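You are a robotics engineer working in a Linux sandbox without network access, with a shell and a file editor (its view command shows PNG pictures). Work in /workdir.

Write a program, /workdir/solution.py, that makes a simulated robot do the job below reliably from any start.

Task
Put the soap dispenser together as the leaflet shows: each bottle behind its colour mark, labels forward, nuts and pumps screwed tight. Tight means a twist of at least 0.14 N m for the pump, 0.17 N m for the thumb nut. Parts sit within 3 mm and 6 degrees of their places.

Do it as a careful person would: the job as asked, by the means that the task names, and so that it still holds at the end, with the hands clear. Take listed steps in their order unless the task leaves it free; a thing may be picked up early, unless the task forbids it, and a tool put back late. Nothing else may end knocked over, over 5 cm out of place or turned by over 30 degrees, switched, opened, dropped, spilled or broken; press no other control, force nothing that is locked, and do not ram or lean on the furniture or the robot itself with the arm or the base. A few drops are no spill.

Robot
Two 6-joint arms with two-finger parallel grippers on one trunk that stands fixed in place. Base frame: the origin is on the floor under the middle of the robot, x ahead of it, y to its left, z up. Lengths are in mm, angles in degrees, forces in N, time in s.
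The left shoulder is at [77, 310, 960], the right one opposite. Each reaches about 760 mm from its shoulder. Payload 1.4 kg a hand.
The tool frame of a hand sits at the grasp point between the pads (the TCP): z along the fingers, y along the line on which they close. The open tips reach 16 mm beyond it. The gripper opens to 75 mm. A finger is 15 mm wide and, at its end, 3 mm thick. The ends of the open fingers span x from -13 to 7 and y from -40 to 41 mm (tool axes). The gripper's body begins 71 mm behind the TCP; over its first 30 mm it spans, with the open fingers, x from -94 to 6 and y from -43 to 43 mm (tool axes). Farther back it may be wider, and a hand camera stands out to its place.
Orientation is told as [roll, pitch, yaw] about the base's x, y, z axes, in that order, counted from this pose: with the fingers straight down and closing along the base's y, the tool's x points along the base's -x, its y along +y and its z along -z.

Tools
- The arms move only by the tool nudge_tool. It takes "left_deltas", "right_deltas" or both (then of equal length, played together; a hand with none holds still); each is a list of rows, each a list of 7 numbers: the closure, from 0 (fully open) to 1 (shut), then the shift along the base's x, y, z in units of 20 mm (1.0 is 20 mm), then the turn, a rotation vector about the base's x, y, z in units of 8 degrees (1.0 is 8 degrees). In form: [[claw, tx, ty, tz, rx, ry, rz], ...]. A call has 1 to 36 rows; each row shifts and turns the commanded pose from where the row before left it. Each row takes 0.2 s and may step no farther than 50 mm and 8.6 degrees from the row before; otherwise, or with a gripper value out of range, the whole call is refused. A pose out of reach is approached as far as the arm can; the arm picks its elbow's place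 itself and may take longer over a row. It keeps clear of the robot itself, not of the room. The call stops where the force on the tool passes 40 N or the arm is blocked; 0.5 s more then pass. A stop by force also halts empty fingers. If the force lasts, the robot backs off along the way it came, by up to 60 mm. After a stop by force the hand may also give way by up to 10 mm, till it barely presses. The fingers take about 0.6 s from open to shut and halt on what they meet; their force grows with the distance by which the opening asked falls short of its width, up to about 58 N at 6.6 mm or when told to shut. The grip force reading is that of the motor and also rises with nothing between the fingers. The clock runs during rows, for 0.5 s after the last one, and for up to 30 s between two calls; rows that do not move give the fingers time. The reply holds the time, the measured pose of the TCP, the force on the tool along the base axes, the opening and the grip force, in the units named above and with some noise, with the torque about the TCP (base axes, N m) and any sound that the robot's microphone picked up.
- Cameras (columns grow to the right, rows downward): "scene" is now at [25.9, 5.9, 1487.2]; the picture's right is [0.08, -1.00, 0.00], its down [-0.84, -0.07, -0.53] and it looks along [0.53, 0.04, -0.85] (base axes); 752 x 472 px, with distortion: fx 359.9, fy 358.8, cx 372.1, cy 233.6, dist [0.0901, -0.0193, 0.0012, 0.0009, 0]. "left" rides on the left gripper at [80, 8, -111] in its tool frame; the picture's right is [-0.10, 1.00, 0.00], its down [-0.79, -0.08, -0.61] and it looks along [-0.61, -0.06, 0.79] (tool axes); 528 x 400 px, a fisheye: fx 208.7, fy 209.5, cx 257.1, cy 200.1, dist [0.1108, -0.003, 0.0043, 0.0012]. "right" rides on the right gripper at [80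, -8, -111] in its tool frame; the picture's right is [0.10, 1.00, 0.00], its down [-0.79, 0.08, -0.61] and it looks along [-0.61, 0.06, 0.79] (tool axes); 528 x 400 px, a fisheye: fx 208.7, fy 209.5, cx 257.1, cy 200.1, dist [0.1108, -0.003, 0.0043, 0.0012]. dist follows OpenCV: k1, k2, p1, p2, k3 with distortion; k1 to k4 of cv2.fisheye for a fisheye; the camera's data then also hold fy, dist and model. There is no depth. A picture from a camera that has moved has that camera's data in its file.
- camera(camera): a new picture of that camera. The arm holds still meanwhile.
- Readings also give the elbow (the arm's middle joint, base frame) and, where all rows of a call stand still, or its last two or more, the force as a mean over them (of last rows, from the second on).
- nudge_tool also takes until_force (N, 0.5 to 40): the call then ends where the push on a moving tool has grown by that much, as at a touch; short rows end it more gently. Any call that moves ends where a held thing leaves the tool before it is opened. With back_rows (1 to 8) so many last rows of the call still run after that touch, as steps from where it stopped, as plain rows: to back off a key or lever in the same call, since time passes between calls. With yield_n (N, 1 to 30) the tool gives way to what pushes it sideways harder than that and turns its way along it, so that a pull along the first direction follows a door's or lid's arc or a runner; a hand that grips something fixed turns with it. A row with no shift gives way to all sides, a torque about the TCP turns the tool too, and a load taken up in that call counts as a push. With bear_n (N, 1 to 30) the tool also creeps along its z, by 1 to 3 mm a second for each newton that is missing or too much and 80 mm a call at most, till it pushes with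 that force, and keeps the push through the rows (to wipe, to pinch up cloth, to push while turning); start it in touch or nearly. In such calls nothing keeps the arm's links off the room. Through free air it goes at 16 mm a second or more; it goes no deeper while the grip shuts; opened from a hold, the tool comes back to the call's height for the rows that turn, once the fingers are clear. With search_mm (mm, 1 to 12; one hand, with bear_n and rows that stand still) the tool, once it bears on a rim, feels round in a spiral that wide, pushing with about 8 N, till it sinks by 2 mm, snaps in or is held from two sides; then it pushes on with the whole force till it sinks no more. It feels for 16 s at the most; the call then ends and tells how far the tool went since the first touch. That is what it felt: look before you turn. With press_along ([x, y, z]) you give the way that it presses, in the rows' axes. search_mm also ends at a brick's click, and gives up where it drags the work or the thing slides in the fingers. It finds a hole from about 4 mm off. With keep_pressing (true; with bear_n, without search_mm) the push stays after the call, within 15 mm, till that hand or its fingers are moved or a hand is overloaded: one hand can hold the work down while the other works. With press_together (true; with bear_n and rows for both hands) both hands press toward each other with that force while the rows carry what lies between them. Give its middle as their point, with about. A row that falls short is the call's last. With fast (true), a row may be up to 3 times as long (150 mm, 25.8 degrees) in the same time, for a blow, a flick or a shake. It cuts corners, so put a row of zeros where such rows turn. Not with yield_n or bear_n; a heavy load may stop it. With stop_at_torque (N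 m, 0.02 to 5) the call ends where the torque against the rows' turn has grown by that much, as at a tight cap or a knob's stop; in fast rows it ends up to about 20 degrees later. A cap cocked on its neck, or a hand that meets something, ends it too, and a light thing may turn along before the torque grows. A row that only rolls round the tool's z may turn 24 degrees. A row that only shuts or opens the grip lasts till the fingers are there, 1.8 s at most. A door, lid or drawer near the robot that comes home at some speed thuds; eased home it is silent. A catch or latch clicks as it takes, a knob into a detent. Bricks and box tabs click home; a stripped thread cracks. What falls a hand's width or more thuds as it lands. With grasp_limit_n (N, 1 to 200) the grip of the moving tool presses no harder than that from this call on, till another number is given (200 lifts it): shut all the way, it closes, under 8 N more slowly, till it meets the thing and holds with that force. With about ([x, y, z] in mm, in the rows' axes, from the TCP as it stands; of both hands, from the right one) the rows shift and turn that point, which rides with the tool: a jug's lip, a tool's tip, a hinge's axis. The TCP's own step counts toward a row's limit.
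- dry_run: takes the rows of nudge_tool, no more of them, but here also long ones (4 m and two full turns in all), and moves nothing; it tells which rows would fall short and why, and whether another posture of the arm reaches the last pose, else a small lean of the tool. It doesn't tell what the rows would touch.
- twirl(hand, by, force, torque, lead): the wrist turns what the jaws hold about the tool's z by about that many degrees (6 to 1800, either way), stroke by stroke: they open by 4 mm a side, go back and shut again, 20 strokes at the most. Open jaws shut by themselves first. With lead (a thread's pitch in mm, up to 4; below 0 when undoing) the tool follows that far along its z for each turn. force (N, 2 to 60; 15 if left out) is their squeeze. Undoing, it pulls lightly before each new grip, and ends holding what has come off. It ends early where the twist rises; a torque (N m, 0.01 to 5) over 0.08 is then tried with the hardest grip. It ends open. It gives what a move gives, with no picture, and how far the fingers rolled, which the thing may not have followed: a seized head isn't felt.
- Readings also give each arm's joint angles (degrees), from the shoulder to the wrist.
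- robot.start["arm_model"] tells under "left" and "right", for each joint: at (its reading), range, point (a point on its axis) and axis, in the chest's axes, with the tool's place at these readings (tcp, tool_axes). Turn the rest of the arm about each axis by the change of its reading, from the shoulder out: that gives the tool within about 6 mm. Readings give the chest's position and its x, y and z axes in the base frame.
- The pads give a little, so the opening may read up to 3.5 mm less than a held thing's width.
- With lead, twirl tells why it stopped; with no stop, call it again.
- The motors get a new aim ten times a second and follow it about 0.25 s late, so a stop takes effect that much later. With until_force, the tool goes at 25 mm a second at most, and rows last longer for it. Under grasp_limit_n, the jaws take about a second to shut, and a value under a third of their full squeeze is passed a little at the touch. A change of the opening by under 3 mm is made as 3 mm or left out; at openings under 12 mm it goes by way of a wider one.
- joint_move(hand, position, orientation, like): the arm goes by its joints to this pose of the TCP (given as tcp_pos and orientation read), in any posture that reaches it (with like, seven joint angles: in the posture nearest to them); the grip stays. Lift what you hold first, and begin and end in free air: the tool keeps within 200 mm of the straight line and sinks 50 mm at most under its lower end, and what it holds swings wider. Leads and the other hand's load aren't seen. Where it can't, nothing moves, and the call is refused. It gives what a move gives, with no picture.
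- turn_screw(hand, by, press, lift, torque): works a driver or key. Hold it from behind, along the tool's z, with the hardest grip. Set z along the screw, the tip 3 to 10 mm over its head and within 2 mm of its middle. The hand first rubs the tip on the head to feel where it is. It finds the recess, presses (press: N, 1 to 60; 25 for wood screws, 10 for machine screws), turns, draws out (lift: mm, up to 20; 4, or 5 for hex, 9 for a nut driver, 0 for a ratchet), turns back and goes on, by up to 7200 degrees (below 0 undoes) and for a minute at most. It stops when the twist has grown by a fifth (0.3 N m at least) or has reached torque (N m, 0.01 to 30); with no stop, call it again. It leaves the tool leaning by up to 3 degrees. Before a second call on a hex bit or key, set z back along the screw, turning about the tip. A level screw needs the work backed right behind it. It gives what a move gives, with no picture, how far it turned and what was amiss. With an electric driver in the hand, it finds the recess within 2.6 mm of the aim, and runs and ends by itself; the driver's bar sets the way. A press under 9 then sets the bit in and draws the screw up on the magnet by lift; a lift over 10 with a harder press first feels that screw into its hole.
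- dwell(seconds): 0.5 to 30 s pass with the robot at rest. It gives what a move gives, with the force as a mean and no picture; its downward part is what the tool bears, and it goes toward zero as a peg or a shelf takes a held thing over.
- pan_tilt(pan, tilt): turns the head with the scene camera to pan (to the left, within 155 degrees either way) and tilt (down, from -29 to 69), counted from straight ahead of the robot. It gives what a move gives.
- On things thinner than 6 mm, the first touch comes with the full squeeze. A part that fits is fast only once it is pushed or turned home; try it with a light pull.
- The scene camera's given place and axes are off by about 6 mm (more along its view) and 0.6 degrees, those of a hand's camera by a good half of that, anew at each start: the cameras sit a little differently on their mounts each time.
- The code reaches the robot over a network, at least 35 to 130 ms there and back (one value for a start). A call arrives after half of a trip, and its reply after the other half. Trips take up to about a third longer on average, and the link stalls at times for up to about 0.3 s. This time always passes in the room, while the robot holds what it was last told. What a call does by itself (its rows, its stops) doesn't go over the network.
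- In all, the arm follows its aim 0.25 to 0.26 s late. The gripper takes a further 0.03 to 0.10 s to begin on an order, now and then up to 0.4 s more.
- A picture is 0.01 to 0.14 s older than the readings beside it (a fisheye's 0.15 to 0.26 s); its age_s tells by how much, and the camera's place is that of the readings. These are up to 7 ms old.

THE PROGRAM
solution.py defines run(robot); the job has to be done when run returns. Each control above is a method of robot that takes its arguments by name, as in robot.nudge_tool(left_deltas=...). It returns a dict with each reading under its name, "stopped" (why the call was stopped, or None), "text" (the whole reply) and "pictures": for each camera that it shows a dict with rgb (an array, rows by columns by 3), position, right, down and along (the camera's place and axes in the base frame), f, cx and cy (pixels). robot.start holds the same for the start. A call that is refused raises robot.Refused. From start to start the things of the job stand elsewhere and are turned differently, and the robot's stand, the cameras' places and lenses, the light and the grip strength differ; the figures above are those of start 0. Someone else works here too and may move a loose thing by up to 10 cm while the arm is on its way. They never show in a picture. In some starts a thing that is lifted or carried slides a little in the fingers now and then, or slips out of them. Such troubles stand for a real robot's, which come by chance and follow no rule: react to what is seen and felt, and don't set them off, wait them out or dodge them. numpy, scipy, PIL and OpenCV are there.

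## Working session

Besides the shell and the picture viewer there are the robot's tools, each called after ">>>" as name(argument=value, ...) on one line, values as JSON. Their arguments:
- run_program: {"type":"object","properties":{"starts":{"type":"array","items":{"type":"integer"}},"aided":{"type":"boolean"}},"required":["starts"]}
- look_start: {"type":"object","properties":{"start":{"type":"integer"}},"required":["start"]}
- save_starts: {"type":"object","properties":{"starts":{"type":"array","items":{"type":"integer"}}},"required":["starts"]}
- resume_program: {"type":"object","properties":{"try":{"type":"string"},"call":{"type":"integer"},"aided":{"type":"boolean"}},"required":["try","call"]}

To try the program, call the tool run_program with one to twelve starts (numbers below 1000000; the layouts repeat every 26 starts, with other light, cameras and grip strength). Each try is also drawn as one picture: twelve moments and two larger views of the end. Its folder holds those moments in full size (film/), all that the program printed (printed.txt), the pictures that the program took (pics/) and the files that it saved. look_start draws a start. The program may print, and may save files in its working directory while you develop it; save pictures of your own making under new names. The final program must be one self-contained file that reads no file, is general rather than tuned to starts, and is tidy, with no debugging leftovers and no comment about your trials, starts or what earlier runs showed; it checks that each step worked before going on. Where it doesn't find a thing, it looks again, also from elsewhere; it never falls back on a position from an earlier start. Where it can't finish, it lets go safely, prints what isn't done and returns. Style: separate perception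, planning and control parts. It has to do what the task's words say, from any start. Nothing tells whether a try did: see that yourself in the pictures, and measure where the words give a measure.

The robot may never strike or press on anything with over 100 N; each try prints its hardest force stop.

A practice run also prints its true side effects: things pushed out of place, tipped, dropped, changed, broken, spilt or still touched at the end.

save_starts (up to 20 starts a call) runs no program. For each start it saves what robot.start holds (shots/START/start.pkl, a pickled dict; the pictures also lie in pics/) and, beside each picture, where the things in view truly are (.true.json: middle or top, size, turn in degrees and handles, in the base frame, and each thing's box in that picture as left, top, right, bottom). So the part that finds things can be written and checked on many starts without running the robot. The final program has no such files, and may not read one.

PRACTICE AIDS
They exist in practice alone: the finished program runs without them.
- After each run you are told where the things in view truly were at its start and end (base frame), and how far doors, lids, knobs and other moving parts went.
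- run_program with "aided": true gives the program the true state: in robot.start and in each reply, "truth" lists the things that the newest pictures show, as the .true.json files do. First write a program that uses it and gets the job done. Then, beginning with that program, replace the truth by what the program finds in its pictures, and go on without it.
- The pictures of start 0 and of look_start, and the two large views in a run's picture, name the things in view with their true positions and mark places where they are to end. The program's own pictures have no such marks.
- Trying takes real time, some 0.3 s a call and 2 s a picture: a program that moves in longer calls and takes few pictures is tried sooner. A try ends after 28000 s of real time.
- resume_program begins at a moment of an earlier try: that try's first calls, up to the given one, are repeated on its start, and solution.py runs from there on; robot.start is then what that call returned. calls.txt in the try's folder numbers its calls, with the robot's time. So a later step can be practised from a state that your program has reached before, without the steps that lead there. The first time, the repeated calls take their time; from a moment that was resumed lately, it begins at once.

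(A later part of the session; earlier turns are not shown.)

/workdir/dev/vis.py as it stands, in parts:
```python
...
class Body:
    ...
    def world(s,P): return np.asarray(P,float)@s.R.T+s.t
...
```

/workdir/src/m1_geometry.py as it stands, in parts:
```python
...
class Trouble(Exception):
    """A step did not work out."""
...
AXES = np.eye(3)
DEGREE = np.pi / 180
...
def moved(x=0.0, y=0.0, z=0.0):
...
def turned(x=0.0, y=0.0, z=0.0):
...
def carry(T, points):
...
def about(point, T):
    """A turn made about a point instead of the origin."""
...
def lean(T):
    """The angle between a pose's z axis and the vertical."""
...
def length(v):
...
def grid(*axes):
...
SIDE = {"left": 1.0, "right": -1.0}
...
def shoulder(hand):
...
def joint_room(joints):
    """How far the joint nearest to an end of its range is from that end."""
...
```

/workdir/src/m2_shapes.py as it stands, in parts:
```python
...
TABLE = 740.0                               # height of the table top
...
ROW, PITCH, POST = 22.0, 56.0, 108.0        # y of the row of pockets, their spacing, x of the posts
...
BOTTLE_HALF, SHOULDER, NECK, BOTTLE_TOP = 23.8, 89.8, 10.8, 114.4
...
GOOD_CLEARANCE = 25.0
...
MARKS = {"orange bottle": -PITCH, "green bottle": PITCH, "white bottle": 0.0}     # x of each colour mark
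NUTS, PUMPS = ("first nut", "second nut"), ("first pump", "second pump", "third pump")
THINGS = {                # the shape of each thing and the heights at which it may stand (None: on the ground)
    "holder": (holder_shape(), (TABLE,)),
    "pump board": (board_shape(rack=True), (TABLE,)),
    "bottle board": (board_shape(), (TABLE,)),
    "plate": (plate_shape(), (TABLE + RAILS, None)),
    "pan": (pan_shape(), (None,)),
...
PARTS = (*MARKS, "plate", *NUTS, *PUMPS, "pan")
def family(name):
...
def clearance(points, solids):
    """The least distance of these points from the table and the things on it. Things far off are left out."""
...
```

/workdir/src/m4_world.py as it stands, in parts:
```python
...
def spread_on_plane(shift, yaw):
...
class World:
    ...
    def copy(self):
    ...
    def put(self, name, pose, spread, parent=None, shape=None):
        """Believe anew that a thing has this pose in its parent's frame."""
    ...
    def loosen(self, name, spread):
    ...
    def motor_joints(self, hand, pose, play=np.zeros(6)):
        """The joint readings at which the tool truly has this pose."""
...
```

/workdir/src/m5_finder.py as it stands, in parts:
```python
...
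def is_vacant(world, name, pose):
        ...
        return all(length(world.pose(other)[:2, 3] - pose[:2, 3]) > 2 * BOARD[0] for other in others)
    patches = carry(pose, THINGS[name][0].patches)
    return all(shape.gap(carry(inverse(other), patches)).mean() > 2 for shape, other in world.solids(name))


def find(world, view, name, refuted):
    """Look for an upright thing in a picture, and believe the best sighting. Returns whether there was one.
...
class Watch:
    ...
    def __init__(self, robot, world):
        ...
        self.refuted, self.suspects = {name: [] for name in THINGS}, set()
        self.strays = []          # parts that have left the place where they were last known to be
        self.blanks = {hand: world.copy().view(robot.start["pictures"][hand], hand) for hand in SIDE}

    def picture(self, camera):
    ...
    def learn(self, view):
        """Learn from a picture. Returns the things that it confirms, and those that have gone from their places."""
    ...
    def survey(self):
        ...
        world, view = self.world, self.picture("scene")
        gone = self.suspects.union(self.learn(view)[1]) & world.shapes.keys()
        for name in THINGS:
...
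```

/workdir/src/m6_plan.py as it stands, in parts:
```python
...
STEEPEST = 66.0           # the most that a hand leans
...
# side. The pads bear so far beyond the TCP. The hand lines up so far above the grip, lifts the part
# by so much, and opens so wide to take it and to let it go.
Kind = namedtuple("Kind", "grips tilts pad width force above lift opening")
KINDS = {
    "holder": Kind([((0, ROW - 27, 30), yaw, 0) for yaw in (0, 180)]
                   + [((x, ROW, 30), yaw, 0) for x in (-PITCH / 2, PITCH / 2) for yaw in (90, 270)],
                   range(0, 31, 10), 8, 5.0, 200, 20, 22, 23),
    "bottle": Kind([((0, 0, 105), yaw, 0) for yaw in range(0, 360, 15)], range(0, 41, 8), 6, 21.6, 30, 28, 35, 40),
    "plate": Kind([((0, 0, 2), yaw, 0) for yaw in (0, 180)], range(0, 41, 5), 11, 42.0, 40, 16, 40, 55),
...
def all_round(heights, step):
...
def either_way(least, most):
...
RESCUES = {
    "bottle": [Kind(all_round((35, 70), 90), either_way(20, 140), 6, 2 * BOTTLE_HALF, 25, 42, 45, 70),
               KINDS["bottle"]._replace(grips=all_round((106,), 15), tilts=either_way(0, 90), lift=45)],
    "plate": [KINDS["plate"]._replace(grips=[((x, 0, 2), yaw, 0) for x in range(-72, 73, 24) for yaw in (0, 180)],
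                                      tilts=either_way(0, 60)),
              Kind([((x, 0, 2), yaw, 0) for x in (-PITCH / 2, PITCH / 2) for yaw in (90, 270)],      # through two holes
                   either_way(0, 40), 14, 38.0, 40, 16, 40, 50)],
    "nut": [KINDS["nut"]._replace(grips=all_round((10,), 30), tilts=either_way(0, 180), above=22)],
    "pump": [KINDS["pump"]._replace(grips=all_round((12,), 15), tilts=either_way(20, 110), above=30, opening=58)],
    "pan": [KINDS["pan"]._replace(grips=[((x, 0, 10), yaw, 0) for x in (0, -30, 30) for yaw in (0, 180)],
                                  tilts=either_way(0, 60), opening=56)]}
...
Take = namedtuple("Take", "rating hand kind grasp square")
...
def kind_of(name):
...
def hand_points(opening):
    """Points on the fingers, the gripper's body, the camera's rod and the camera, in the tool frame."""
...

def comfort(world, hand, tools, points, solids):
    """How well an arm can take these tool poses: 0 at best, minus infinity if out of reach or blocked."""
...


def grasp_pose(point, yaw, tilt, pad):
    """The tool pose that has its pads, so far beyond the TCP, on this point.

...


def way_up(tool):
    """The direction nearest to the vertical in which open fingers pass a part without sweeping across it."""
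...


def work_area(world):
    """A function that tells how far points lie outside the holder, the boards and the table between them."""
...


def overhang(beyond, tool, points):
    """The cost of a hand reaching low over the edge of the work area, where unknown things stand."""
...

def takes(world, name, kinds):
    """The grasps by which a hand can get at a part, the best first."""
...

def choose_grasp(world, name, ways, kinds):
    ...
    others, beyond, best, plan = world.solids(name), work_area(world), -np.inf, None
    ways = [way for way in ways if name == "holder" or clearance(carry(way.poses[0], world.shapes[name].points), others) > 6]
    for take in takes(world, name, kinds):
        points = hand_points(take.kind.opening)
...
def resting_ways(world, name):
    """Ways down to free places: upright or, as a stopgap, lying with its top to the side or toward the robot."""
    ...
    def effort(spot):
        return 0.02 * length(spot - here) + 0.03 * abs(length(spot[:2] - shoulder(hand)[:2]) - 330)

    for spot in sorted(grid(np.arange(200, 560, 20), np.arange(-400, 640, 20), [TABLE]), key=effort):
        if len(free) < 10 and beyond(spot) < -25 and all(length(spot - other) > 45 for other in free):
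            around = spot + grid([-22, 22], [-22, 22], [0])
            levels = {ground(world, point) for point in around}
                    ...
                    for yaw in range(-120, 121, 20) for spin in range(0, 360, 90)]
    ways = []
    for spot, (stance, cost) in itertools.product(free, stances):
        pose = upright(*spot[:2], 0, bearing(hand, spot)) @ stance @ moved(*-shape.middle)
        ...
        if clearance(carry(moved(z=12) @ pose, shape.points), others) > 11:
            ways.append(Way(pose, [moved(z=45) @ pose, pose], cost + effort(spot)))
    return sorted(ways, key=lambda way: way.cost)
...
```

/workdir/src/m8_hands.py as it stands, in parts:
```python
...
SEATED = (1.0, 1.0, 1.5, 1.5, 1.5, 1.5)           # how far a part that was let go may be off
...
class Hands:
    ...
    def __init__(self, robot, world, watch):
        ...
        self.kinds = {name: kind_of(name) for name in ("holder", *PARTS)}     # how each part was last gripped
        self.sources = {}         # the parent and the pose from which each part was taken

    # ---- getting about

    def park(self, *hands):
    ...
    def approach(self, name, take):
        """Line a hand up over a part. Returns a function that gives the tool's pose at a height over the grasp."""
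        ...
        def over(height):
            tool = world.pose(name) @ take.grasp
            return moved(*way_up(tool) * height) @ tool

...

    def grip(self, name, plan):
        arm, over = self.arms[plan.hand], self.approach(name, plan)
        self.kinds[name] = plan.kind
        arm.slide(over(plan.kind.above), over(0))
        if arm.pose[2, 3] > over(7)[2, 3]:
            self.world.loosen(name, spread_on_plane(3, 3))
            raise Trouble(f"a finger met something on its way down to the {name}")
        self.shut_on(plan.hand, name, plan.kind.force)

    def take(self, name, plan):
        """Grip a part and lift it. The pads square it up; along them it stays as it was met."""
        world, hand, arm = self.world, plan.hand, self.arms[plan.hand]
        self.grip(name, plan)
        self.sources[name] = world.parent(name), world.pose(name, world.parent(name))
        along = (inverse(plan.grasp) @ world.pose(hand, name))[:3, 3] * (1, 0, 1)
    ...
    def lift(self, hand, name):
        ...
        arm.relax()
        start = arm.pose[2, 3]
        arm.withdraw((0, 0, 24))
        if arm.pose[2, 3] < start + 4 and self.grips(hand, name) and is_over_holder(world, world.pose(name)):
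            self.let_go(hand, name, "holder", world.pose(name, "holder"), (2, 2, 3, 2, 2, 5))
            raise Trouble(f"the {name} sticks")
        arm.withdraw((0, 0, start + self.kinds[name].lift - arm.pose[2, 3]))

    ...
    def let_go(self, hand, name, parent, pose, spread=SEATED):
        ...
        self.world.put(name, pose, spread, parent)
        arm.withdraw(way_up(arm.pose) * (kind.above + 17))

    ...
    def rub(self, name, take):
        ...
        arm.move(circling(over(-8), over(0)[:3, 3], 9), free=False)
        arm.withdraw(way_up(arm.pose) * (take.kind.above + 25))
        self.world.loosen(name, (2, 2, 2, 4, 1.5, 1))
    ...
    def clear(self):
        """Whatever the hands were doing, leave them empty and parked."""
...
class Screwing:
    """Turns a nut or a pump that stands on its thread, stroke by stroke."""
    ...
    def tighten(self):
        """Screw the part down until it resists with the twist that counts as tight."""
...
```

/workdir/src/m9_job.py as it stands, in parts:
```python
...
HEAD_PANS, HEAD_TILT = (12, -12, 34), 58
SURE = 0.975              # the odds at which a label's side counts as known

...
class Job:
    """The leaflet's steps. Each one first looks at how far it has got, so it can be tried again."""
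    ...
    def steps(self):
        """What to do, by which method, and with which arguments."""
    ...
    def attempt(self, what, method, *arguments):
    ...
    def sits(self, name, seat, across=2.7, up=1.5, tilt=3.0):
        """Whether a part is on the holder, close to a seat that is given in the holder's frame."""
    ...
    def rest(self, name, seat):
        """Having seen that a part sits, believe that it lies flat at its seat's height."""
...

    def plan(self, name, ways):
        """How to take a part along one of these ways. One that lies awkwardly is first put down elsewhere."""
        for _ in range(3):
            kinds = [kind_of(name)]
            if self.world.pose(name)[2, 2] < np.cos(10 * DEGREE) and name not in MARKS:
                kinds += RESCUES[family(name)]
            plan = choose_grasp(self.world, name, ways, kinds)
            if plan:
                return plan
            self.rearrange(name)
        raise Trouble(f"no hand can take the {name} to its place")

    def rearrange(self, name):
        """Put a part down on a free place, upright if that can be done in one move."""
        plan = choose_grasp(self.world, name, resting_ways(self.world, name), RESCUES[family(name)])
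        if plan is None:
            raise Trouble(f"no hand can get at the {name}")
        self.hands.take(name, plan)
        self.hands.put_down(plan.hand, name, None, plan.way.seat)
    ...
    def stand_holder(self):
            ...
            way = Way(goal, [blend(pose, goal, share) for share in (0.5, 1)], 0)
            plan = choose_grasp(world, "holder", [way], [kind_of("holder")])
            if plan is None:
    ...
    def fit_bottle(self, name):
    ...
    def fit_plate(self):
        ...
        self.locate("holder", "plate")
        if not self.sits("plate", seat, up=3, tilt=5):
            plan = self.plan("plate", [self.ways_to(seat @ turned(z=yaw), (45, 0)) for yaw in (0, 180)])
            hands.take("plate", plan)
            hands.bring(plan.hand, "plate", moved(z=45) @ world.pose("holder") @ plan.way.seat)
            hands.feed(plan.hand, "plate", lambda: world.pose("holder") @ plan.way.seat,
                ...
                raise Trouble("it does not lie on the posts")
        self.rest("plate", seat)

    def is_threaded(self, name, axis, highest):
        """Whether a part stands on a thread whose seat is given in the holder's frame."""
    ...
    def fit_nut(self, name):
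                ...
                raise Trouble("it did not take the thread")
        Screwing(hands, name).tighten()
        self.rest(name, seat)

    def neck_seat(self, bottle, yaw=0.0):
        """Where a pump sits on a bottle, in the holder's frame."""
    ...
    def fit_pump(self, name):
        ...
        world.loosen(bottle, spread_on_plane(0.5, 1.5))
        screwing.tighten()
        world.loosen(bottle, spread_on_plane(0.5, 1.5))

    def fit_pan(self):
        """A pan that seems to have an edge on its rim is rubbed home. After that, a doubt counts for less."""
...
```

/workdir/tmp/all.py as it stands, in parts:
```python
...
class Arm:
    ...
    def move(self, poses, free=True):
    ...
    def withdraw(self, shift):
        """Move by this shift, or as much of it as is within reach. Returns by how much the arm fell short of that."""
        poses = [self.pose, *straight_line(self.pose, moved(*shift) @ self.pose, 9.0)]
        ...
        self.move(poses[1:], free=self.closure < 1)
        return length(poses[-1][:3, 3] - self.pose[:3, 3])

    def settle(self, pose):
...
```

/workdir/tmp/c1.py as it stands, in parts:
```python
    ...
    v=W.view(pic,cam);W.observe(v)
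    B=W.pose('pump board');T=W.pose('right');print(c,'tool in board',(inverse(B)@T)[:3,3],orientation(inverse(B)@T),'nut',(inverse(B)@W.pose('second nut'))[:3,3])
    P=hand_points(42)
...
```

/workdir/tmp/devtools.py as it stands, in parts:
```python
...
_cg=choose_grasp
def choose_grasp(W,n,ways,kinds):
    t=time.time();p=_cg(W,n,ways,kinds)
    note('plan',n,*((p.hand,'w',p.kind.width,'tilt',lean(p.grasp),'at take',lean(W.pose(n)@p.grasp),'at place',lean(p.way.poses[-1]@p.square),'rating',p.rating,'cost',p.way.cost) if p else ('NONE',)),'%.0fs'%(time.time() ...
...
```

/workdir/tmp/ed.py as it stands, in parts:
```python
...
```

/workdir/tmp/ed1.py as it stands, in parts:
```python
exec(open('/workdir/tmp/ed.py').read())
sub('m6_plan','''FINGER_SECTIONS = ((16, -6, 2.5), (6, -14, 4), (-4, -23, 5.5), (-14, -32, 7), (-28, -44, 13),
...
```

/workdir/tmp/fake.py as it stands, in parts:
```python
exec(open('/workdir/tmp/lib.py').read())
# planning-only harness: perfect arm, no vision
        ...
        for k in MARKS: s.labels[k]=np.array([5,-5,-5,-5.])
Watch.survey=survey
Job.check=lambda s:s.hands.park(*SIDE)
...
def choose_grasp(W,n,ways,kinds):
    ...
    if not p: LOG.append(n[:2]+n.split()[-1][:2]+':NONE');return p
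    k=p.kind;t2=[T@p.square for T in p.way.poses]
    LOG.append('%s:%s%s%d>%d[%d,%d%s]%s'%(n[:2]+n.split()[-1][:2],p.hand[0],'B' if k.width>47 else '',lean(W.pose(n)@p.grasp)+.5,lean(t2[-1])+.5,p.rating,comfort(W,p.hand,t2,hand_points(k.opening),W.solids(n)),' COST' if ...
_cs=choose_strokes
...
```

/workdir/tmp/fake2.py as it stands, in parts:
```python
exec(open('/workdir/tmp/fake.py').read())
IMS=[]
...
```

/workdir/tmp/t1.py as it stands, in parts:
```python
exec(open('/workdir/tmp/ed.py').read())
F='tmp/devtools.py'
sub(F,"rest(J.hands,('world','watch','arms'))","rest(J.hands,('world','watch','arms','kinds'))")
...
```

```bash
cd /workdir; cat > tmp/ed2.py <<'E'
exec(open('/workdir/tmp/ed.py').read())
sub('m6_plan','''# by so much, and opens so wide to take it and to let it go.
Kind = namedtuple("Kind", "grips tilts pad width force above lift opening")''','''# by so much, and opens so wide to take it and to let it go. With a slant, it comes and goes from behind.
Kind = namedtuple("Kind", "grips tilts pad width force above lift opening slant", defaults=[0])''')
block('m6_plan','''    "plate": [KINDS["plate"]._replace(grips=[((x, 0, 2)''','''    "pump": [KINDS["pump"]._replace(grips=all_round''','''    "plate": [KINDS["plate"]._replace(grips=[((x, 0, 2), yaw, 0) for x in range(-72, 73, 24) for yaw in (0, 180)],
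                                      tilts=either_way(0, 60), pad=14),
              Kind([((x, 0, 2), yaw, 0) for x in (-PITCH / 2, PITCH / 2) for yaw in (90, 270)],      # through two holes
                   either_way(0, 40), 14, 35.0, 40, 16, 40, 48)],
    "nut": [KINDS["nut"]._replace(grips=all_round((10,), 30), tilts=either_way(0, 180), above=22),
            KINDS["nut"]._replace(grips=all_round((11.5,), 10), tilts=(44, 48, 52), pad=13, opening=36, slant=1)],
''')
block('m6_plan','def comfort(','def grasp_pose(','''def comfort(world, hand, tools, points, solids, margin=1.0):
    """How well an arm can take these tool poses: 0 at best, minus infinity if out of reach or blocked.

    The hand has to keep this margin, except for the fingertips, which may graze what lies under them.
    """
    steepest = np.arccos(min(1.0, *(-tool[2, 2] for tool in tools))) / DEGREE
    if steepest > STEEPEST:
        return -np.inf
    room = 15.0
    for tool in tools:
        room = min(room, joint_room(world.motor_joints(hand, tool)))
        if room < 2:
            return -np.inf
    at_tips = points[:, 2] > -20
    body, tips = (clearance(np.vstack([carry(tool, some) for tool in tools]) + (0, 0, graze), solids)
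                  for some, graze in ((points[~at_tips], 0), (points[at_tips], 4)))
    if body < margin or tips < -2.5:
        return -np.inf
    return room - 15 + min(body - 15, 0) + 2 * min(tips - 3, 0) - 0.5 * max(steepest - 45, 0)


''')
block('m6_plan','def way_up(','def work_area(','''def way_up(tool, kind):
    """The direction in which open fingers leave a part without sweeping across it."""
    up = AXES[2] - tool[2, 1] * tool[:3, 1] - kind.slant * tool[:3, 2]
    return up / (length(up) + 1e-9)


''')
block('m6_plan','def takes(','    ways = [way for way in ways if name == "holder"','''def takes(world, name, kinds, margin=1.0, failed=()):
    """The grasps by which a hand can get at a part, the best first. Tool poses that have failed count for less."""
    pose, solids, beyond, found = world.pose(name), world.solids(), work_area(world), []
    for kind in kinds:
        points = hand_points(kind.opening)
        for (point, yaw, side), tilt, hand in itertools.product(kind.grips, kind.tilts, SIDE):
            square = grasp_pose(point, yaw, tilt, kind.pad)
            grasp = about(point, turned(x=side)) @ square
            tool = pose @ grasp
            height = max(kind.lift, kind.above + 15)
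            tools = [moved(*way_up(tool, kind) * height * share) @ tool for share in (1, 0.5, 0)]
            rating = comfort(world, hand, tools, points, solids, margin)
            if rating > -np.inf:
                rating -= 0.15 * lean(pose @ square) + 55 * abs(tool[2, 1]) + overhang(beyond, tool, points)
                rating -= 0.3 * abs(point[0]) * (name in PARTS)
                rating -= sum(10 for other in failed if length(carry(other, points) - carry(tool, points)).mean() < 30)
                found.append(Take(rating, hand, kind, grasp, square))
    return sorted(found, key=lambda take: -take.rating)


def choose_grasp(world, name, ways, kinds, margin, failed):
    """The take and the way that suit both the place where a part is and where it is to go, or None."""
    others, beyond, best, plan = world.solids(name), work_area(world), -np.inf, None
''')
sub('m6_plan','for take in takes(world, name, kinds):','for take in takes(world, name, kinds, margin, failed):')
sub('m6_plan','''        return 0.02 * length(spot - here) + 0.03 * abs(length(spot[:2] - shoulder(hand)[:2]) - 330)

    for spot in sorted(grid(np.arange(200, 560, 20), np.arange(-400, 640, 20), [TABLE]), key=effort):
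        if len(free) < 10 and beyond(spot) < -25 and all(length(spot - other) > 45 for other in free):
''','''        room = clearance(spot + grid([-40, 0, 40], [-40, 0, 40], [78]), others)
        return (0.02 * length(spot - here) + 0.03 * abs(length(spot[:2] - shoulder(hand)[:2]) - 330)
                + 0.3 * max(0, GOOD_CLEARANCE - room))

    places = grid(np.arange(200, 560, 20), np.arange(-400, 640, 20), [TABLE])
    for spot in sorted(places[beyond(places) < -25], key=effort):
        if len(free) < 10 and all(length(spot - other) > 45 for other in free):
''')
sub('m6_plan','''    ways = []
    for spot, (stance, cost) in itertools.product(free, stances):''','''    ways, efforts = [], [(spot, effort(spot)) for spot in free]
    for (spot, fare), (stance, cost) in itertools.product(efforts, stances):''')
sub('m6_plan','cost + effort(spot)))','cost + fare))')

sub('m8_hands','''        self.sources = {}         # the parent and the pose from which each part was taken
''','''        self.sources = {}         # the parent and the pose from which each part was taken
        self.failed = []          # tool poses at which a grip did not work out
''')
sub('m8_hands','return moved(*way_up(tool) * height) @ tool','return moved(*way_up(tool, kind) * height) @ tool')
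block('m8_hands','    def grip(self, name, plan):','    def take(self','''    def grip(self, name, plan):
        arm, self.kinds[name] = self.arms[plan.hand], plan.kind
        try:
            over = self.approach(name, plan)
            arm.slide(over(plan.kind.above), over(0))
            if arm.pose[2, 3] > over(0)[2, 3] + 7:
                raise Trouble(f"a finger met something on its way down to the {name}")
            self.shut_on(plan.hand, name, plan.kind.force)
        except Trouble:
            self.failed.append(self.world.pose(name) @ plan.grasp)
            self.watch.suspects.add(name)
            raise

''')
sub('m8_hands','''        start = arm.pose[2, 3]
        arm.withdraw((0, 0, 24))
''','''        start, up = arm.pose[2, 3], AXES[2] - self.kinds[name].slant * arm.pose[:3, 2]
        arm.withdraw(up / up[2] * 24)
''')
sub('m8_hands','arm.withdraw((0, 0, start + self.kinds[name].lift - arm.pose[2, 3]))','arm.withdraw(up / up[2] * (start + self.kinds[name].lift - arm.pose[2, 3]))')
sub('m8_hands','arm.withdraw(way_up(arm.pose) * (kind.above + 17))','arm.withdraw(way_up(arm.pose, kind) * (kind.above + 17))')
sub('m8_hands','arm.withdraw(way_up(arm.pose) * (take.kind.above + 25))','arm.withdraw(way_up(arm.pose, take.kind) * (take.kind.above + 25))')
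sub('m7_arm','''        """Move by this shift, or as much of it as is within reach. Returns by how much the arm fell short of that."""''','''        """Move by this shift, or as much of it as is within reach."""''')
sub('m7_arm','''        return length(poses[-1][:3, 3] - self.pose[:3, 3])
''','')
block('m9_job','    def plan(self, name, ways):','        if plan is None:\n            raise Trouble(f"no hand can get at','''    def plan(self, name, ways):
        """How to take a part along one of these ways. One that lies awkwardly is first put down elsewhere."""
        usual = [kind_of(name)]
        choices = [usual] if name in MARKS else [usual, usual + RESCUES[family(name)]]
        for _ in range(3):
            fallen = self.world.pose(name)[2, 2] < np.cos(10 * DEGREE)
            for kinds in choices[-1:] if fallen else choices:
                plan = choose_grasp(self.world, name, ways, kinds, USUAL_MARGIN, self.hands.failed)
                if plan:
                    return plan
            self.rearrange(name)
        raise Trouble(f"no hand can take the {name} to its place")

    def rearrange(self, name):
        """Put a part down on a free place, upright if that can be done in one move."""
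        ways = resting_ways(self.world, name)
        plan = choose_grasp(self.world, name, ways, RESCUES[family(name)], RESCUE_MARGIN, self.hands.failed)
''')
sub('m9_job','[way], [kind_of("holder")])','[way], [kind_of("holder")], RESCUE_MARGIN, self.hands.failed)')
sub('m9_job','''SURE = 0.975 ''','''USUAL_MARGIN, RESCUE_MARGIN = 6.0, 2.0        # the room that a hand needs as it takes a part
SURE = 0.975 ''')
# the orange neck
sub('m5_finder','''    patches = carry(pose, THINGS[name][0].patches)
    return all(''','''    patches = carry(pose, THINGS[name][0].patches)
    if name in NUTS and "orange bottle" in world.shapes:      # its neck looks much like a nut
        if length(patches - carry(world.pose("orange bottle"), (0, 0, BOTTLE_TOP))).mean() < 22:
            return False
    return all(''')
sub('m5_finder','''        self.strays = []          # parts that have left the place where they were last known to be
''','''        self.strays = []          # parts that have left the place where they were last known to be
        self.fixed = set()        # parts that can no longer leave the holder
''')
sub('m5_finder','''        gone = self.suspects.union(self.learn(view)[1]) & world.shapes.keys()''','''        gone = self.suspects.union(self.learn(view)[1]) & world.shapes.keys() - self.fixed''')
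sub('m9_job','''        self.rest("plate", seat)
''','''        self.rest("plate", seat)
        self.watch.fixed.update(MARKS)
''')
sub('m9_job','''        if not self.sits("plate", seat, up=3, tilt=5):
            plan = self.plan("plate",''','''        if not self.sits("plate", seat, up=3, tilt=5):
            for name in MARKS:
                self.fit_bottle(name)
            plan = self.plan("plate",''')
sub('m9_job','''        Screwing(hands, name).tighten()
        self.rest(name, seat)
''','''        Screwing(hands, name).tighten()
        self.rest(name, seat)
        self.watch.fixed.update(("plate", name))
''')
sub('m9_job','''        screwing.tighten()
        world.loosen(bottle, spread_on_plane(0.5, 1.5))
''','''        screwing.tighten()
        world.loosen(bottle, spread_on_plane(0.5, 1.5))
        self.watch.fixed.add(name)
''')
E
python3 tmp/ed2.py; grep -n "way_up\|withdraw" src/*.py | cut -c1-140
python3 - <<'E'
import re
for f in ('tmp/fake.py','tmp/devtools.py'):
    s=open('/workdir/'+f).read()
    s=s.replace('def choose_grasp(W,n,ways,kinds):','def choose_grasp(W,n,ways,kinds,*a):').replace('_cg(W,n,ways,kinds)','_cg(W,n,ways,kinds,*a)')
    if 'fake' in f:
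        s=s.replace("k=p.kind;t2=","k=p.kind;PP=hand_points(k.opening);PP=PP[PP[:,2]<=-20];t2=").replace("[%d,%d%s]%s'","[%d,%d%s|%d,%d]%s'").replace("' COST' if p.way.cost>30 else '',","' COST' if p.way.cost>30 else '',min(25,clearance(carry(W.pose(n)@p.grasp,PP),W.solids())),min(25,clearance(carry(t2[-1],PP),W.solids(n))),")
    open('/workdir/'+f,'w').write(s)
E
export OMP_NUM_THREADS=1; (python3 tmp/fake.py $(seq 0 12) > tmp/fa.txt 2>&1 &  python3 tmp/fake.py $(seq 13 25) > tmp/fb.txt 2>&1; wait); cat tmp/fa.txt tmp/fb.txt | grep -v "put together" | cut -c1-420
```

```text
src/m6_plan.py:108:def way_up(tool, kind):
src/m6_plan.py:140:            tools = [moved(*way_up(tool, kind) * height * share) @ tool for share in (1, 0.5, 0)]
src/m7_arm.py:115:    def withdraw(self, shift):
src/m8_hands.py:96:            return moved(*way_up(tool, kind) * height) @ tool
src/m8_hands.py:133:        arm.withdraw(up / up[2] * 24)
src/m8_hands.py:137:        arm.withdraw(up / up[2] * (start + self.kinds[name].lift - arm.pose[2, 3]))
src/m8_hands.py:161:        arm.withdraw(way_up(arm.pose, kind) * (kind.above + 17))
src/m8_hands.py:180:        arm.withdraw(way_up(arm.pose, take.kind) * (take.kind.above + 25))
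src/m8_hands.py:294:                arm.withdraw((0, 0, 50))
src/m8_hands.py:376:                self.arm.withdraw((0, 0, self.hover + 8))
0 sim 1654 pics 151 cpu 10 room 2.8 hoho:l0>0[0,0|19,25] grbo:l0>0[0,0|20,25] whbo:l0>0[0,0|20,17] orbo:l16>16[-2,0|19,25] plpl:r20>20[-2,0|25,20] finu:r40>40[-6,0|25,15] (l0 240) senu:r0>0[0,0|25,22] (r0 240) fipu:r30>30[-5,0|13,25] (l10 230) sepu:r25>25[-5,0|13,14] (l10 230) thpu:r20>20[-6,0|13,14] (l10 230) papa:l0>16[0,-12|25,5]
1 sim 1663 pics 151 cpu 11 room 2.8 hoho:l0>0[0,0|19,25] grbo:l0>0[0,0|20,25] whbo:l8>8[-1,0|20,23] orbo:l16>16[-2,0|19,23] plpl:r20>20[-2,0|25,20] finu:l40>40[-6,0|25,25] (l0 240) senu:r0>0[0,0|22,22] (r0 240) fipu:r30>30[-5,0|13,24] (l10 230) sepu:r25>25[-5,0|13,14] (l10 230) thpu:r20>20[-6,0|13,14] (l10 230) papa:l0>16[0,-12|25,5]
2 sim 1672 pics 153 cpu 11 room 2.9 hoho:l0>0[0,0|19,25] grbo:l0>0[0,0|20,25] whbo:l16>16[-2,0|19,25] orbo:l16>16[-2,0|19,25] plpl:l15>15[-2,0|25,20] finu:l30>30[-4,0|23,25] (l0 240) senu:r0>0[0,0|20,24] (l0 240) fipu:l45>45[-8,0|13,18] (l10 230) sepu:r20>20[-4,0|13,19] (l10 230) thpu:r20>20[-4,0|13,22] (l10 230) papa:l0>16[0,-12|25,5]
3 sim 1767 pics 155 cpu 19 room 2.1 hoho:l0>0[0,0|19,25] grbo:l0>0[0,0|20,25] whbo:l8>8[-1,0|20,23] orbo:l0>0[0,0|20,18] plpl:l0>0[0,0|25,19] finu:r10>10[-1,-1|25,25] (l0 245) senu:l40>40[-6,0|16,18] (l0 240) fipu:r30>30[-5,0|13,19] (l10 230) sepu:r25>25[-5,0|13,14] (l10 230) thpu:r20>20[-4,-1|13,13] (l10 230) papa:l0>16[-2,-12|25,5]
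4 sim 1668 pics 151 cpu 10 room 2.8 hoho:l0>0[0,0|19,25] grbo:l0>0[0,0|20,25] whbo:l16>16[-2,0|19,21] orbo:l16>16[-2,0|19,21] plpl:r20>20[-2,0|25,20] finu:r0>0[0,0|25,22] (r0 240) senu:r40>40[-6,0|25,14] (l0 240) fipu:r30>30[-5,0|13,25] (l10 230) sepu:r25>25[-5,0|13,25] (l10 230) thpu:r20>20[-4,0|13,22] (l10 230) papa:l10>21[-1,-14|25,4]
5 sim 1720 pics 155 cpu 15 room 2.9 hoho:l0>0[0,0|19,25] grbo:l0>0[0,0|20,25] whbo:l8>8[-1,0|20,24] orbo:l16>16[-2,0|19,25] plpl:l0>0[0,0|25,19] finu:r10>10[-1,0|25,25] (l0 240) senu:l30>30[-4,0|25,25] (l0 240) fipu:r30>30[-5,0|13,19] (l10 230) sepu:r25>25[-5,0|13,14] (l10 230) thpu:r20>20[-4,0|13,14] (l10 230) papa:l0>16[0,-12|25,5]
6 sim 1684 pics 152 cpu 12 room 3.7 hoho:l0>0[0,0|19,25] grbo:l0>0[0,0|20,25] whbo:l0>0[0,0|20,17] orbo:l8>8[-1,0|20,23] plpl:l0>0[0,0|25,19] finu:l30>30[-4,0|18,25] (l10 230) senu:r10>10[-1,0|25,25] (l0 240) fipu:l40>40[-6,-1|14,22] (l10 230) sepu:r25>25[-5,0|13,14] (l10 230) thpu:r20>20[-4,0|13,14] (l10 230) papa:l10>17[-1,-12|21,5]
7 sim 1697 pics 155 cpu 11 room 2.7 hoho:l0>0[0,0|19,25] grbo:l0>0[0,0|20,25] whbo:l0>0[0,0|20,25] orbo:l0>0[0,0|20,25] plpl:l0>0[0,0|25,19] finu:l20>20[-3,0|25,25] (l0 240) senu:r0>0[0,0|25,22] (l0 240) fipu:l40>40[-6,0|14,22] (l10 230) sepu:r20>20[-4,0|13,14] (l10 230) thpu:r15>15[-4,0|13,14] (r10 175) papa:l0>16[-6,-12|25,5]
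8 sim 1744 pics 156 cpu 14 room 3.0 hoho:l0>0[0,0|19,25] grbo:l0>0[0,0|20,25] whbo:l0>0[0,0|20,23] orbo:l16>16[-2,0|19,25] plpl:r15>15[-2,0|25,20] finu:r0>0[0,-1|25,25] (l0 240) senu:r40>40[-6,-1|25,20] (l10 230) fipu:r30>30[-5,0|13,20] (l10 230) sepu:r25>25[-5,0|13,14] (l10 225) thpu:r20>20[-4,0|13,16] (l10 230) papa:l20>23[-5,-15|24,4]
9 sim 1579 pics 148 cpu 10 room 2.1 grbo:l0>0[0,0|20,25] whbo:l0>0[0,0|20,25] orbo:l0>0[0,0|20,25] plpl:l0>0[0,0|25,19] finu:l0>0[0,0|25,25] (l0 240) senu:r10>10[-1,0|25,25] (l0 250) fipu:l30>30[-5,0|13,25] (l10 230) sepu:l45>45[-6,-1|15,13] (l10 230) thpu:r20>20[-4,0|13,15] (l10 230) papa:l0>16[0,-12|25,5]
10 sim 1714 pics 151 cpu 11 room 3.4 hoho:l0>0[0,0|19,25] grbo:l0>0[0,0|20,25] whbo:l16>16[-2,0|19,25] orbo:l16>16[-2,-1|19,21] plpl:r10>10[-1,0|25,19] finu:r0>0[0,0|25,25] (l0 240) senu:r40>40[-6,-1|16,13] (l0 240) fipu:r30>30[-5,0|13,25] (l10 230) sepu:r20>20[-4,0|13,18] (l10 230) thpu:r20>20[-4,0|13,15] (l10 230) papa:l0>16[-4,-13|25,5]
11 sim 1681 pics 151 cpu 12 room 3.6 hoho:l10>10[-3,0|20,20] grbo:l0>0[0,0|20,25] whbo:l0>0[0,0|20,23] orbo:l0>0[0,0|20,18] plpl:r5>5[0,0|25,19] finu:r20>20[-2,0|25,24] (l0 240) senu:r0>0[0,0|16,25] (r0 240) fipu:r20>20[-4,-1|13,25] (l10 230) sepu:r20>20[-4,0|13,14] (l10 230) thpu:r15>15[-5,-1|13,13] (l10 230) papa:l20>23[-6,-15|11,4]
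12 sim 1776 pics 160 cpu 11 room 3.7 hoho:l0>0[0,0|19,25] grbo:l0>0[0,0|20,25] whbo:l0>0[0,0|20,17] orbo:l8>8[-1,0|20,23] plpl:l10>10[-1,0|25,19] finu:l30>30[-4,0|25,19] (l10 230) senu:r0>0[0,0|25,22] (l0 240) fipu:l45>45[-7,0|15,21] (l10 230) sepu:r20>20[-4,0|13,14] (l10 230) thpu:r15>15[-4,-1|13,13] (l10 230) papa:l0>16[0,-12|25,5]
13 sim 1710 pics 152 cpu 15 room 2.5 hoho:l0>0[0,0|19,25] grbo:l0>0[0,0|20,25] whbo:l0>0[0,0|20,18] orbo:l0>0[0,0|20,17] plpl:l5>5[0,0|25,19] finu:r20>20[-2,0|25,25] (l0 245) senu:l30>30[-4,0|25,19] (l10 230) fipu:r25>25[-5,0|13,25] (l10 230) sepu:r25>25[-5,-2|13,12] (l10 230) thpu:r20>20[-4,-7|13,7] (l10 225) papa:l0>16[0,-12|25,5]
14 sim 1679 pics 151 cpu 10 room 2.8 hoho:l0>0[0,0|19,25] grbo:l0>0[0,0|20,25] whbo:l16>16[-2,0|19,21] orbo:l16>16[-2,0|19,18] plpl:l15>15[-2,0|21,20] finu:r0>0[0,0|25,22] (l0 240) senu:l40>40[-6,0|25,25] (l0 240) fipu:r30>30[-5,0|13,25] (l10 230) sepu:r25>25[-5,0|13,25] (l10 230) thpu:r25>25[-5,0|13,25] (l10 230) papa:l10>17[-1,-13|25,5]
15 sim 1718 pics 151 cpu 11 room 2.4 hoho:l0>0[0,0|19,25] grbo:l0>0[0,0|20,25] whbo:l0>0[0,0|20,24] orbo:l0>0[0,0|20,25] plpl:l0>0[0,0|25,19] finu:l20>20[-2,0|25,25] (l0 240) senu:r10>10[-1,0|25,25] (l0 245) fipu:r30>30[-5,0|13,24] (l10 230) sepu:r25>25[-5,0|13,14] (l10 230) thpu:r20>20[-4,0|13,14] (l10 230) papa:l0>16[-5,-12|25,5]
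16 sim 1772 pics 155 cpu 15 room 2.1 hoho:l0>0[0,0|19,25] grbo:l0>0[0,0|20,25] whbo:l0>0[0,0|20,18] orbo:l0>0[0,0|20,23] plpl:l5>5[0,0|25,19] finu:r10>10[-1,-1|25,13] (l0 245) senu:l30>30[-4,0|23,25] (l0 240) fipu:r30>30[-5,0|13,19] (l10 230) sepu:r25>25[-5,-1|13,13] (l10 230) thpu:r20>20[-4,0|13,14] (l10 230) papa:l0>16[-4,-12|25,5]
17 sim 1697 pics 152 cpu 11 room 3.6 hoho:l0>0[0,0|19,25] grbo:l0>0[0,0|20,25] whbo:l0>0[0,0|20,18] orbo:l0>0[-1,0|20,25] plpl:r30>30[-7,0|22,21] finu:l40>40[-6,0|25,25] (l0 240) senu:r10>10[-1,0|25,25] (l10 230) fipu:r30>30[-5,0|13,20] (l10 230) sepu:r25>25[-5,-2|13,14] (l10 230) thpu:r20>20[-6,-2|13,14] (l10 230) papa:l0>16[0,-12|25,5]
18 sim 1632 pics 151 cpu 11 room 2.8 hoho:l10>10[-1,0|20,25] grbo:l0>0[0,0|20,25] whbo:l8>8[-1,0|20,25] orbo:l0>0[0,0|20,23] plpl:l15>15[-2,0|25,20] finu:l40>40[-6,0|25,25] (l0 240) senu:r0>0[0,0|25,22] (r0 240) fipu:r35>35[-6,0|13,25] (l10 230) sepu:r25>25[-5,0|13,14] (l10 230) thpu:r20>20[-6,0|13,14] (l10 230) papa:l0>16[0,-12|25,5]
19 sim 1717 pics 151 cpu 15 room 2.5 hoho:l0>0[0,0|19,25] grbo:l0>0[0,0|20,25] whbo:l0>0[0,0|20,17] orbo:l0>0[-1,0|20,23] plpl:l0>0[0,0|25,19] finu:r10>10[-1,0|25,25] (l0 245) senu:l30>30[-4,0|25,14] (l0 240) fipu:r30>30[-5,0|13,24] (l10 230) sepu:r40>40[-6,0|14,15] (l10 220) thpu:r20>20[-4,-7|13,7] (l10 225) papa:l0>16[0,-12|25,5]
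20 sim 1698 pics 151 cpu 10 room 2.8 hoho:l0>0[0,0|19,25] grbo:l0>0[0,0|20,25] whbo:l16>16[-2,0|19,21] orbo:l16>16[-2,0|19,21] plpl:r15>15[-2,0|25,20] finu:r0>0[0,0|25,25] (l0 240) senu:r40>40[-6,-4|20,10] (l0 240) fipu:r30>30[-5,0|13,25] (l10 230) sepu:r25>25[-5,0|13,25] (l10 230) thpu:r20>20[-4,0|13,25] (l10 230) papa:l10>21[-1,-16|25,4]
21 sim 1721 pics 152 cpu 14 room 2.6 hoho:l0>0[0,0|19,25] grbo:l0>0[0,0|20,25] whbo:l0>0[0,0|20,23] orbo:l0>0[0,0|20,23] plpl:l5>5[0,0|20,19] finu:l20>20[-3,0|16,25] (l0 245) senu:r30>30[-4,0|16,25] (l10 230) fipu:r25>25[-5,0|13,25] (l10 230) sepu:r30>30[-5,0|13,15] (l10 230) thpu:r25>25[-5,-2|13,12] (l10 225) papa:l10>17[-12,-13|13,5]
22 sim 1742 pics 152 cpu 12 room 3.7 hoho:l0>0[0,0|19,25] grbo:l0>0[0,0|20,25] whbo:l0>0[0,0|20,18] orbo:l0>0[0,0|20,23] plpl:l25>25[-4,0|24,20] finu:r10>10[-1,0|25,25] (l0 240) senu:r40>40[-6,0|25,16] (l10 230) fipu:r30>30[-5,0|13,19] (l10 230) sepu:r40>40[-6,0|14,15] (l10 220) thpu:r20>20[-4,-7|13,7] (l10 230) papa:l0>16[0,-12|25,5]
23 sim 1664 pics 152 cpu 10 room 3.7 hoho:l0>0[0,0|19,25] grbo:l0>0[0,0|20,25] whbo:l0>0[0,0|20,24] orbo:l8>8[-1,0|20,24] plpl:l0>0[0,0|25,19] finu:l20>20[-3,0|25,25] (l10 230) senu:r10>10[-1,-1|15,25] (l0 240) fipu:l40>40[-6,0|14,25] (l10 230) sepu:r25>25[-5,0|13,14] (l10 230) thpu:r20>20[-4,0|13,14] (l10 230) papa:l0>16[0,-12|25,5]
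24 sim 1656 pics 151 cpu 10 room 2.9 hoho:l0>0[0,0|19,25] grbo:l0>0[0,0|20,25] whbo:l16>16[-2,0|19,21] orbo:l40>40[-6,0|19,15] plpl:r15>15[-2,0|25,20] finu:r0>0[0,0|25,22] (r0 240) senu:r40>40[-6,0|25,18] (l0 240) fipu:r40>40[-6,0|14,25] (l10 230) sepu:r30>30[-5,0|13,25] (l10 230) thpu:r30>30[-5,0|13,25] (l10 230) papa:l20>23[-3,-15|24,4]
25 sim 1710 pics 155 cpu 16 room 1.9 hoho:l0>0[0,0|19,25] grbo:l0>0[0,0|20,25] whbo:l8>8[-1,0|20,24] orbo:l0>0[0,0|20,23] plpl:l0>0[0,0|25,19] finu:r10>10[-1,0|25,25] (l0 245) senu:l30>30[-4,0|25,14] (l0 240) fipu:r30>30[-5,0|13,19] (l10 230) sepu:r25>25[-5,0|13,14] (l10 230) thpu:r20>20[-4,0|13,14] (l10 230) papa:l10>17[-3,-13|25,5]
```

```bash
cd /workdir; cat > tmp/fake3.py <<'E'
exec(open('/workdir/tmp/fake.py').read())
name='second nut';idx=7
for s in map(int,sys.argv[1:]):
    CUR[0]=None;R=Fake(s);P=truth_world(s);J=Job(R);st_=J.steps()
    for x in st_[:idx]: J.attempt(*x)
    J.hands.park(*SIDE);J0=copy.deepcopy((J.world.copy().__dict__,{h:{k:v for k,v in a.__dict__.items() if k not in('robot','world','reply')} for h,a in J.hands.arms.items()}))
    rng=np.random.default_rng(s);B=J.world.pose('pump board');sh=THINGS[name][0]
    for k in range(5):
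        d=copy.deepcopy(J0);J.world.__dict__=d[0];J.hands.parked={'left','right'}
        for h in d[1]: J.hands.arms[h].__dict__.update(d[1][h])
        while 1:
            q=(rng.uniform(-70,100),81 if k<3 else rng.uniform(0,75),9);T=B@moved(*q)
            if clearance(carry(moved(z=3)@T,sh.rows[:,:3]),J.world.solids(name))>1: break
        J.world.put(name,T,SEATED);LOG.clear();t=time.time();t0=R.t
        ok=J.attempt(*st_[idx])
        print(s,'OK' if ok else 'FAIL','(%d,%d)'%q[:2],'cpu %d'%(time.time()-t),*LOG,flush=True)
E
cat > tmp/ed3.py <<'E'
exec(open('/workdir/tmp/ed.py').read())
E
sed -i 's/^Watch.survey=survey/Watch.survey=survey;Watch.lose=lambda s,n:None/' tmp/fake.py
export OMP_NUM_THREADS=1; (python3 tmp/fake3.py 0 3 10 13 > tmp/fa.txt 2>&1 &  python3 tmp/fake3.py 7 17 21 24 > tmp/fb.txt 2>&1; wait); cat tmp/fa.txt tmp/fb.txt | sed 's/senu://g' | cut -c1-120
```

```text
0 OK (38,81) cpu 2 NONE r52>52[-16,-3|9,25] (r0 240)
0 OK (-24,81) cpu 2 NONE r48>48[-17,-1|6,25] (r0 240)
0 OK (-63,81) cpu 2 NONE r44>44[-13,0|8,25] (r0 240)
0 OK (-67,60) cpu 1 r40>40[-6,0|15,25] (r0 240)
0 OK (85,45) cpu 1 r40>40[-12,0|11,25] (r0 240)
3 OK (-55,81) cpu 2 NONE l52>52[-15,-9|10,22] (l0 240)
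3 OK (-29,81) cpu 2 NONE l48>48[-16,-4|7,22] (l0 240)
3 OK (66,81) cpu 2 NONE r44>44[-12,0|8,14] (l0 240)
3 OK (28,7) cpu 1 l30>30[-4,0|25,14] (l0 240)
3 OK (3,35) cpu 1 l30>30[-5,0|14,25] (l0 240)
10 OK (92,81) cpu 2 NONE r48>48[-23,-7|8,11] (l0 240)
10 OK (-34,81) cpu 2 NONE l52>52[-16,-9|9,25] (l0 240)
10 OK (70,81) cpu 2 NONE r48>48[-11,-7|13,11] (l0 240)
10 OK (-44,38) cpu 1 l40>40[-6,0|17,25] (l0 240)
10 OK (-46,51) cpu 1 r40>40[-6,-1|15,13] (l0 240)
13 OK (77,81) cpu 2 NONE r44>44[-14,0|8,17] (l10 230)
13 OK (75,81) cpu 2 NONE r44>44[-14,0|8,17] (l10 230)
13 OK (67,81) cpu 2 NONE r44>44[-13,0|8,17] (l10 230)
13 OK (-25,5) cpu 1 l20>20[-2,0|25,18] (l10 230)
13 OK (90,46) cpu 1 r40>40[-13,0|11,16] (l10 230)
7 OK (36,81) cpu 2 NONE r52>52[-17,-14|9,23] (l0 240)
7 OK (82,81) cpu 3 NONE r48>48[-22,-7|6,25] (l0 240)
7 OK (61,81) cpu 3 NONE r44>44[-15,-3|6,25] (l0 240)
7 OK (78,0) cpu 1 r0>0[0,0|16,22] (l0 240)
7 OK (69,59) cpu 1 r40>40[-6,-4|17,25] (l0 240)
17 OK (73,81) cpu 2 NONE r48>48[-13,-1|11,25] (l10 230)
17 OK (-42,81) cpu 2 NONE r48>48[-15,-1|8,25] (l10 230)
17 OK (24,81) cpu 2 NONE r48>48[-16,-1|6,25] (l10 230)
17 OK (-7,16) cpu 1 r10>10[-1,0|25,25] (l10 230)
17 OK (-4,32) cpu 1 r10>10[-3,0|12,25] (l10 230)
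21 OK (62,81) cpu 2 NONE r44>44[-15,0|6,17] (l10 230)
21 OK (32,81) cpu 2 NONE r52>52[-16,-7|9,15] (l10 230)
21 OK (50,81) cpu 2 NONE r52>52[-15,-7|10,15] (l10 230)
21 OK (-54,47) cpu 1 r40>40[-7,0|13,16] (l10 230)
21 OK (96,31) cpu 1 r40>40[-7,0|17,16] (l10 230)
24 OK (-13,81) cpu 1 NONE r52>52[-15,-14|10,6] (l0 240)
24 OK (-1,81) cpu 2 NONE r44>44[-12,-3|8,11] (l0 240)
24 OK (27,81) cpu 1 NONE r48>48[-16,-4|7,18] (l0 240)
24 OK (16,42) cpu 1 r40>40[-6,0|16,18] (l0 240)
24 OK (26,65) cpu 2 NONE r44>44[-10,-3|11,11] (l0 240)
```

```bash
cd /workdir; awk '$1>=404 && $1<=412' runs/036_start29/trace.txt | grep -v "see [lrs]" | cut -c1-140; python3 tmp/lg.py 036 29 411 412 | cut -c1-250; ls runs/036_start29/o_04[0-2]* runs/036_start29/o_047* | tr '\n' ' '; awk '$1>=673 && $1<=722' runs/036_start34/trace.txt | grep -v "see [lrs]" | cut -c1-140 | head -50
```

```text
 404  1104 find_stray first pump 4 rating 0.55 40s
 404  1104 stray first pump True None T(97.5 -69.0 21 y76 t101) err(0.9 -6.7 4.0 y21 l80)
 404  1104 plan first pump left w 29.6 tilt 60.0 at take 40.01 at place 60.0 rating -23.52 cost 3.17 1s
 404  1104 take first pump
 404  1104 grip first pump
 405  1135 travel left
 407  1139       first pump on None T(97.5 -69.0 21 y76 t101) err(-0.1 -6.7 3.6 y23 l79)  
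 407  1139 line_up left left 1.8 first pump
 408  1142   settle miss [ 0.   0.4 -0.7] [0.1 0.  0.1]
 409  1142       first pump on None T(97.5 -69.0 21 y76 t101) err(-0.2 -6.8 3.6 y23 l79)  
 411  1146 JOINTMOVE
 411  1146   slide miss [-1.3 -0.1  3.4] [0.2 0.2 0.1] F [-0.8 -0.9  4.5]
 411  1146 shut_on left first pump 35
 412  1152 TROUBLE in shut_on the fingers did not close on the first pump
 412  1152 clear
412 l 3 cl 1.00 1151.5 [420.1, 36.5, 763.7] w 36.5 g 31.3 F [-0.7, 2.0, 6.6] Tz -0.4
runs/036_start29/o_0400.jpg runs/036_start29/o_0402.jpg runs/036_start29/o_0404.jpg runs/036_start29/o_0407.jpg runs/036_start29/o_0409.jpg runs/036_start29/o_0418.jpg runs/036_start29/o_0422.jpg runs/036_start29/o_0424.jpg runs/036_start29/o_0471.jpg runs/036_start29/o_0473.jpg runs/036_start29/o_0477.jpg runs/036_start29/o_0478.jpg  673  2214 find_stray first pump 4 rating 0.66 42s
 673  2214 stray first pump True None T(214.9 104.9 23 y142 t101) err(2.9 0.2 -1.0 y8 l82)
 673  2214 plan first pump left w 29.6 tilt 60.0 at take 39.03 at place 60.0 rating -36.92 cost 2.83 0s
 673  2214 take first pump
 673  2214 grip first pump
 674  2246 travel left
 676  2251       first pump on None T(214.9 104.9 23 y142 t101) err(2.4 0.4 -0.2 y9 l80)  
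 676  2251 line_up left left 1.8 first pump
 677  2254   settle miss [-0.4  1.5 -3.1] [ 0.3  0.  -0.1]
 678  2257   settle miss [-1.   0.  -1.5] [ 0.3  0.4 -0. ]
 679  2257       first pump on None T(214.9 104.9 23 y142 t101) err(2.0 0.7 -0.3 y9 l80)  
 680  2260   slide miss [2.4 1.4 6.8] [-0.1 -0.5  0.1] F [-6.2  1.8  1.6]
 680  2260 shut_on left first pump 35
 681  2262   opening 28.6
 681  2262 lift left first pump
 685  2267       first pump on left T(217.3 103.4 88 y142 t101) err(0.5 0.8 -0.4 y7 l80) grip [-2.9 -0.4 19.2 91.  93.7 54.1] 
 685  2267 bring left first pump
 685  2267 travel left
 687  2274       first pump on left T(12.6 81.9 186 y-146 t2) err(2.5 2.3 0.1 y-24 l2) grip [-3.4 -0.6 19.5 90.4 92.8 55.1] 
 687  2274 feed left first pump
 687  2274 line_up left first pump 2.5 first pump holder
 688  2278   settle miss [ 0.1 -0.7 -0.5] [ 0.1  0.  -0. ]
 689  2278       first pump on left T(11.8 75.6 186 y-146 t0) err(2.4 1.5 -0.1 y-24 l0) grip [-3.5 -0.6 19.8 90.4 92.7 55.1] 
 690  2281   slide miss [-0.9 -1.8  0.4] [ 0.1 -0.1 -0.4] F [-1.  -0.5  1.2]
 691  2281       first pump on left T(10.8 75.4 163 y-146 t0) err(2.8 1.0 0.0 y-24 l0) grip [-3.4 -0.6 19.9 90.5 92.7 55.1] 
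 692  2284   slide miss [ 2.4 -2.2 17. ] [-2.   0.3  0.6] F [-0.2  0.6  5.8]
 692  2284 hook_on left first pump
 692  2284 line_up left first pump 1.4 first pump holder
 693  2287   settle miss [ 1.9 -5.3 19.5] [-4.2 -0.3  1. ]
 694  2289   settle miss [ 2.6 -4.6 18.7] [-4.6  0.2  1.2]
 694  2289 TROUBLE in line_up something holds the left hand back
 694  2289 clear
 694  2289 put_back left first pump
 694  2289 lift left first pump
 697  2294 put_down left first pump
 697  2294 travel left
 698  2300 line_up left first pump 3
 699  2303   settle miss [ 0.6  3.9 -6.5] [0.6 0.1 0.4]
 700  2305   settle miss [-0.6  1.4 -3.2] [ 0.4 -0.1 -0.1]
 701  2305       first pump on left T(213.9 104.7 91 y145 t104) err(0.5 1.8 -0.5 y7 l79) grip [-3.3 -0.6 19.5 89.8 91.8 55.9] 
 702  2309   settle miss [-0.7 -0.7  0.2] [ 0.5  0.2 -0.1]
 703  2309       first pump on left T(215.5 102.0 96 y145 t103) err(0.6 1.6 -0.2 y7 l79) grip [-3.3 -0.6 19.2 89.5 91.4 56.2] 
 704  2315   slide miss [ 1.3 -1.6  3.7] [ 0.3  0.1 -0.7] F [-1.2  0.5  2.2]
 704  2315 let_go left first pump
 709  2323 JOINTMOVE
 711  2330       first pump on None T(201.8 109.5 21 y130 t101) err(7.0 -3.1 1.0 y25 l80)  
 711  2330 search second nut no
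 711  2330       first pump on None T(201.8 109.5 21 y130 t101) err(6.1 -3.0 0.9 y26 l80)  
 711  2330 plan first pump left w 29.6 tilt 60.0 at take 40.9 at place 60.0 rating -38.39 cost 2.83 0s
 711  2330 take first pump
```

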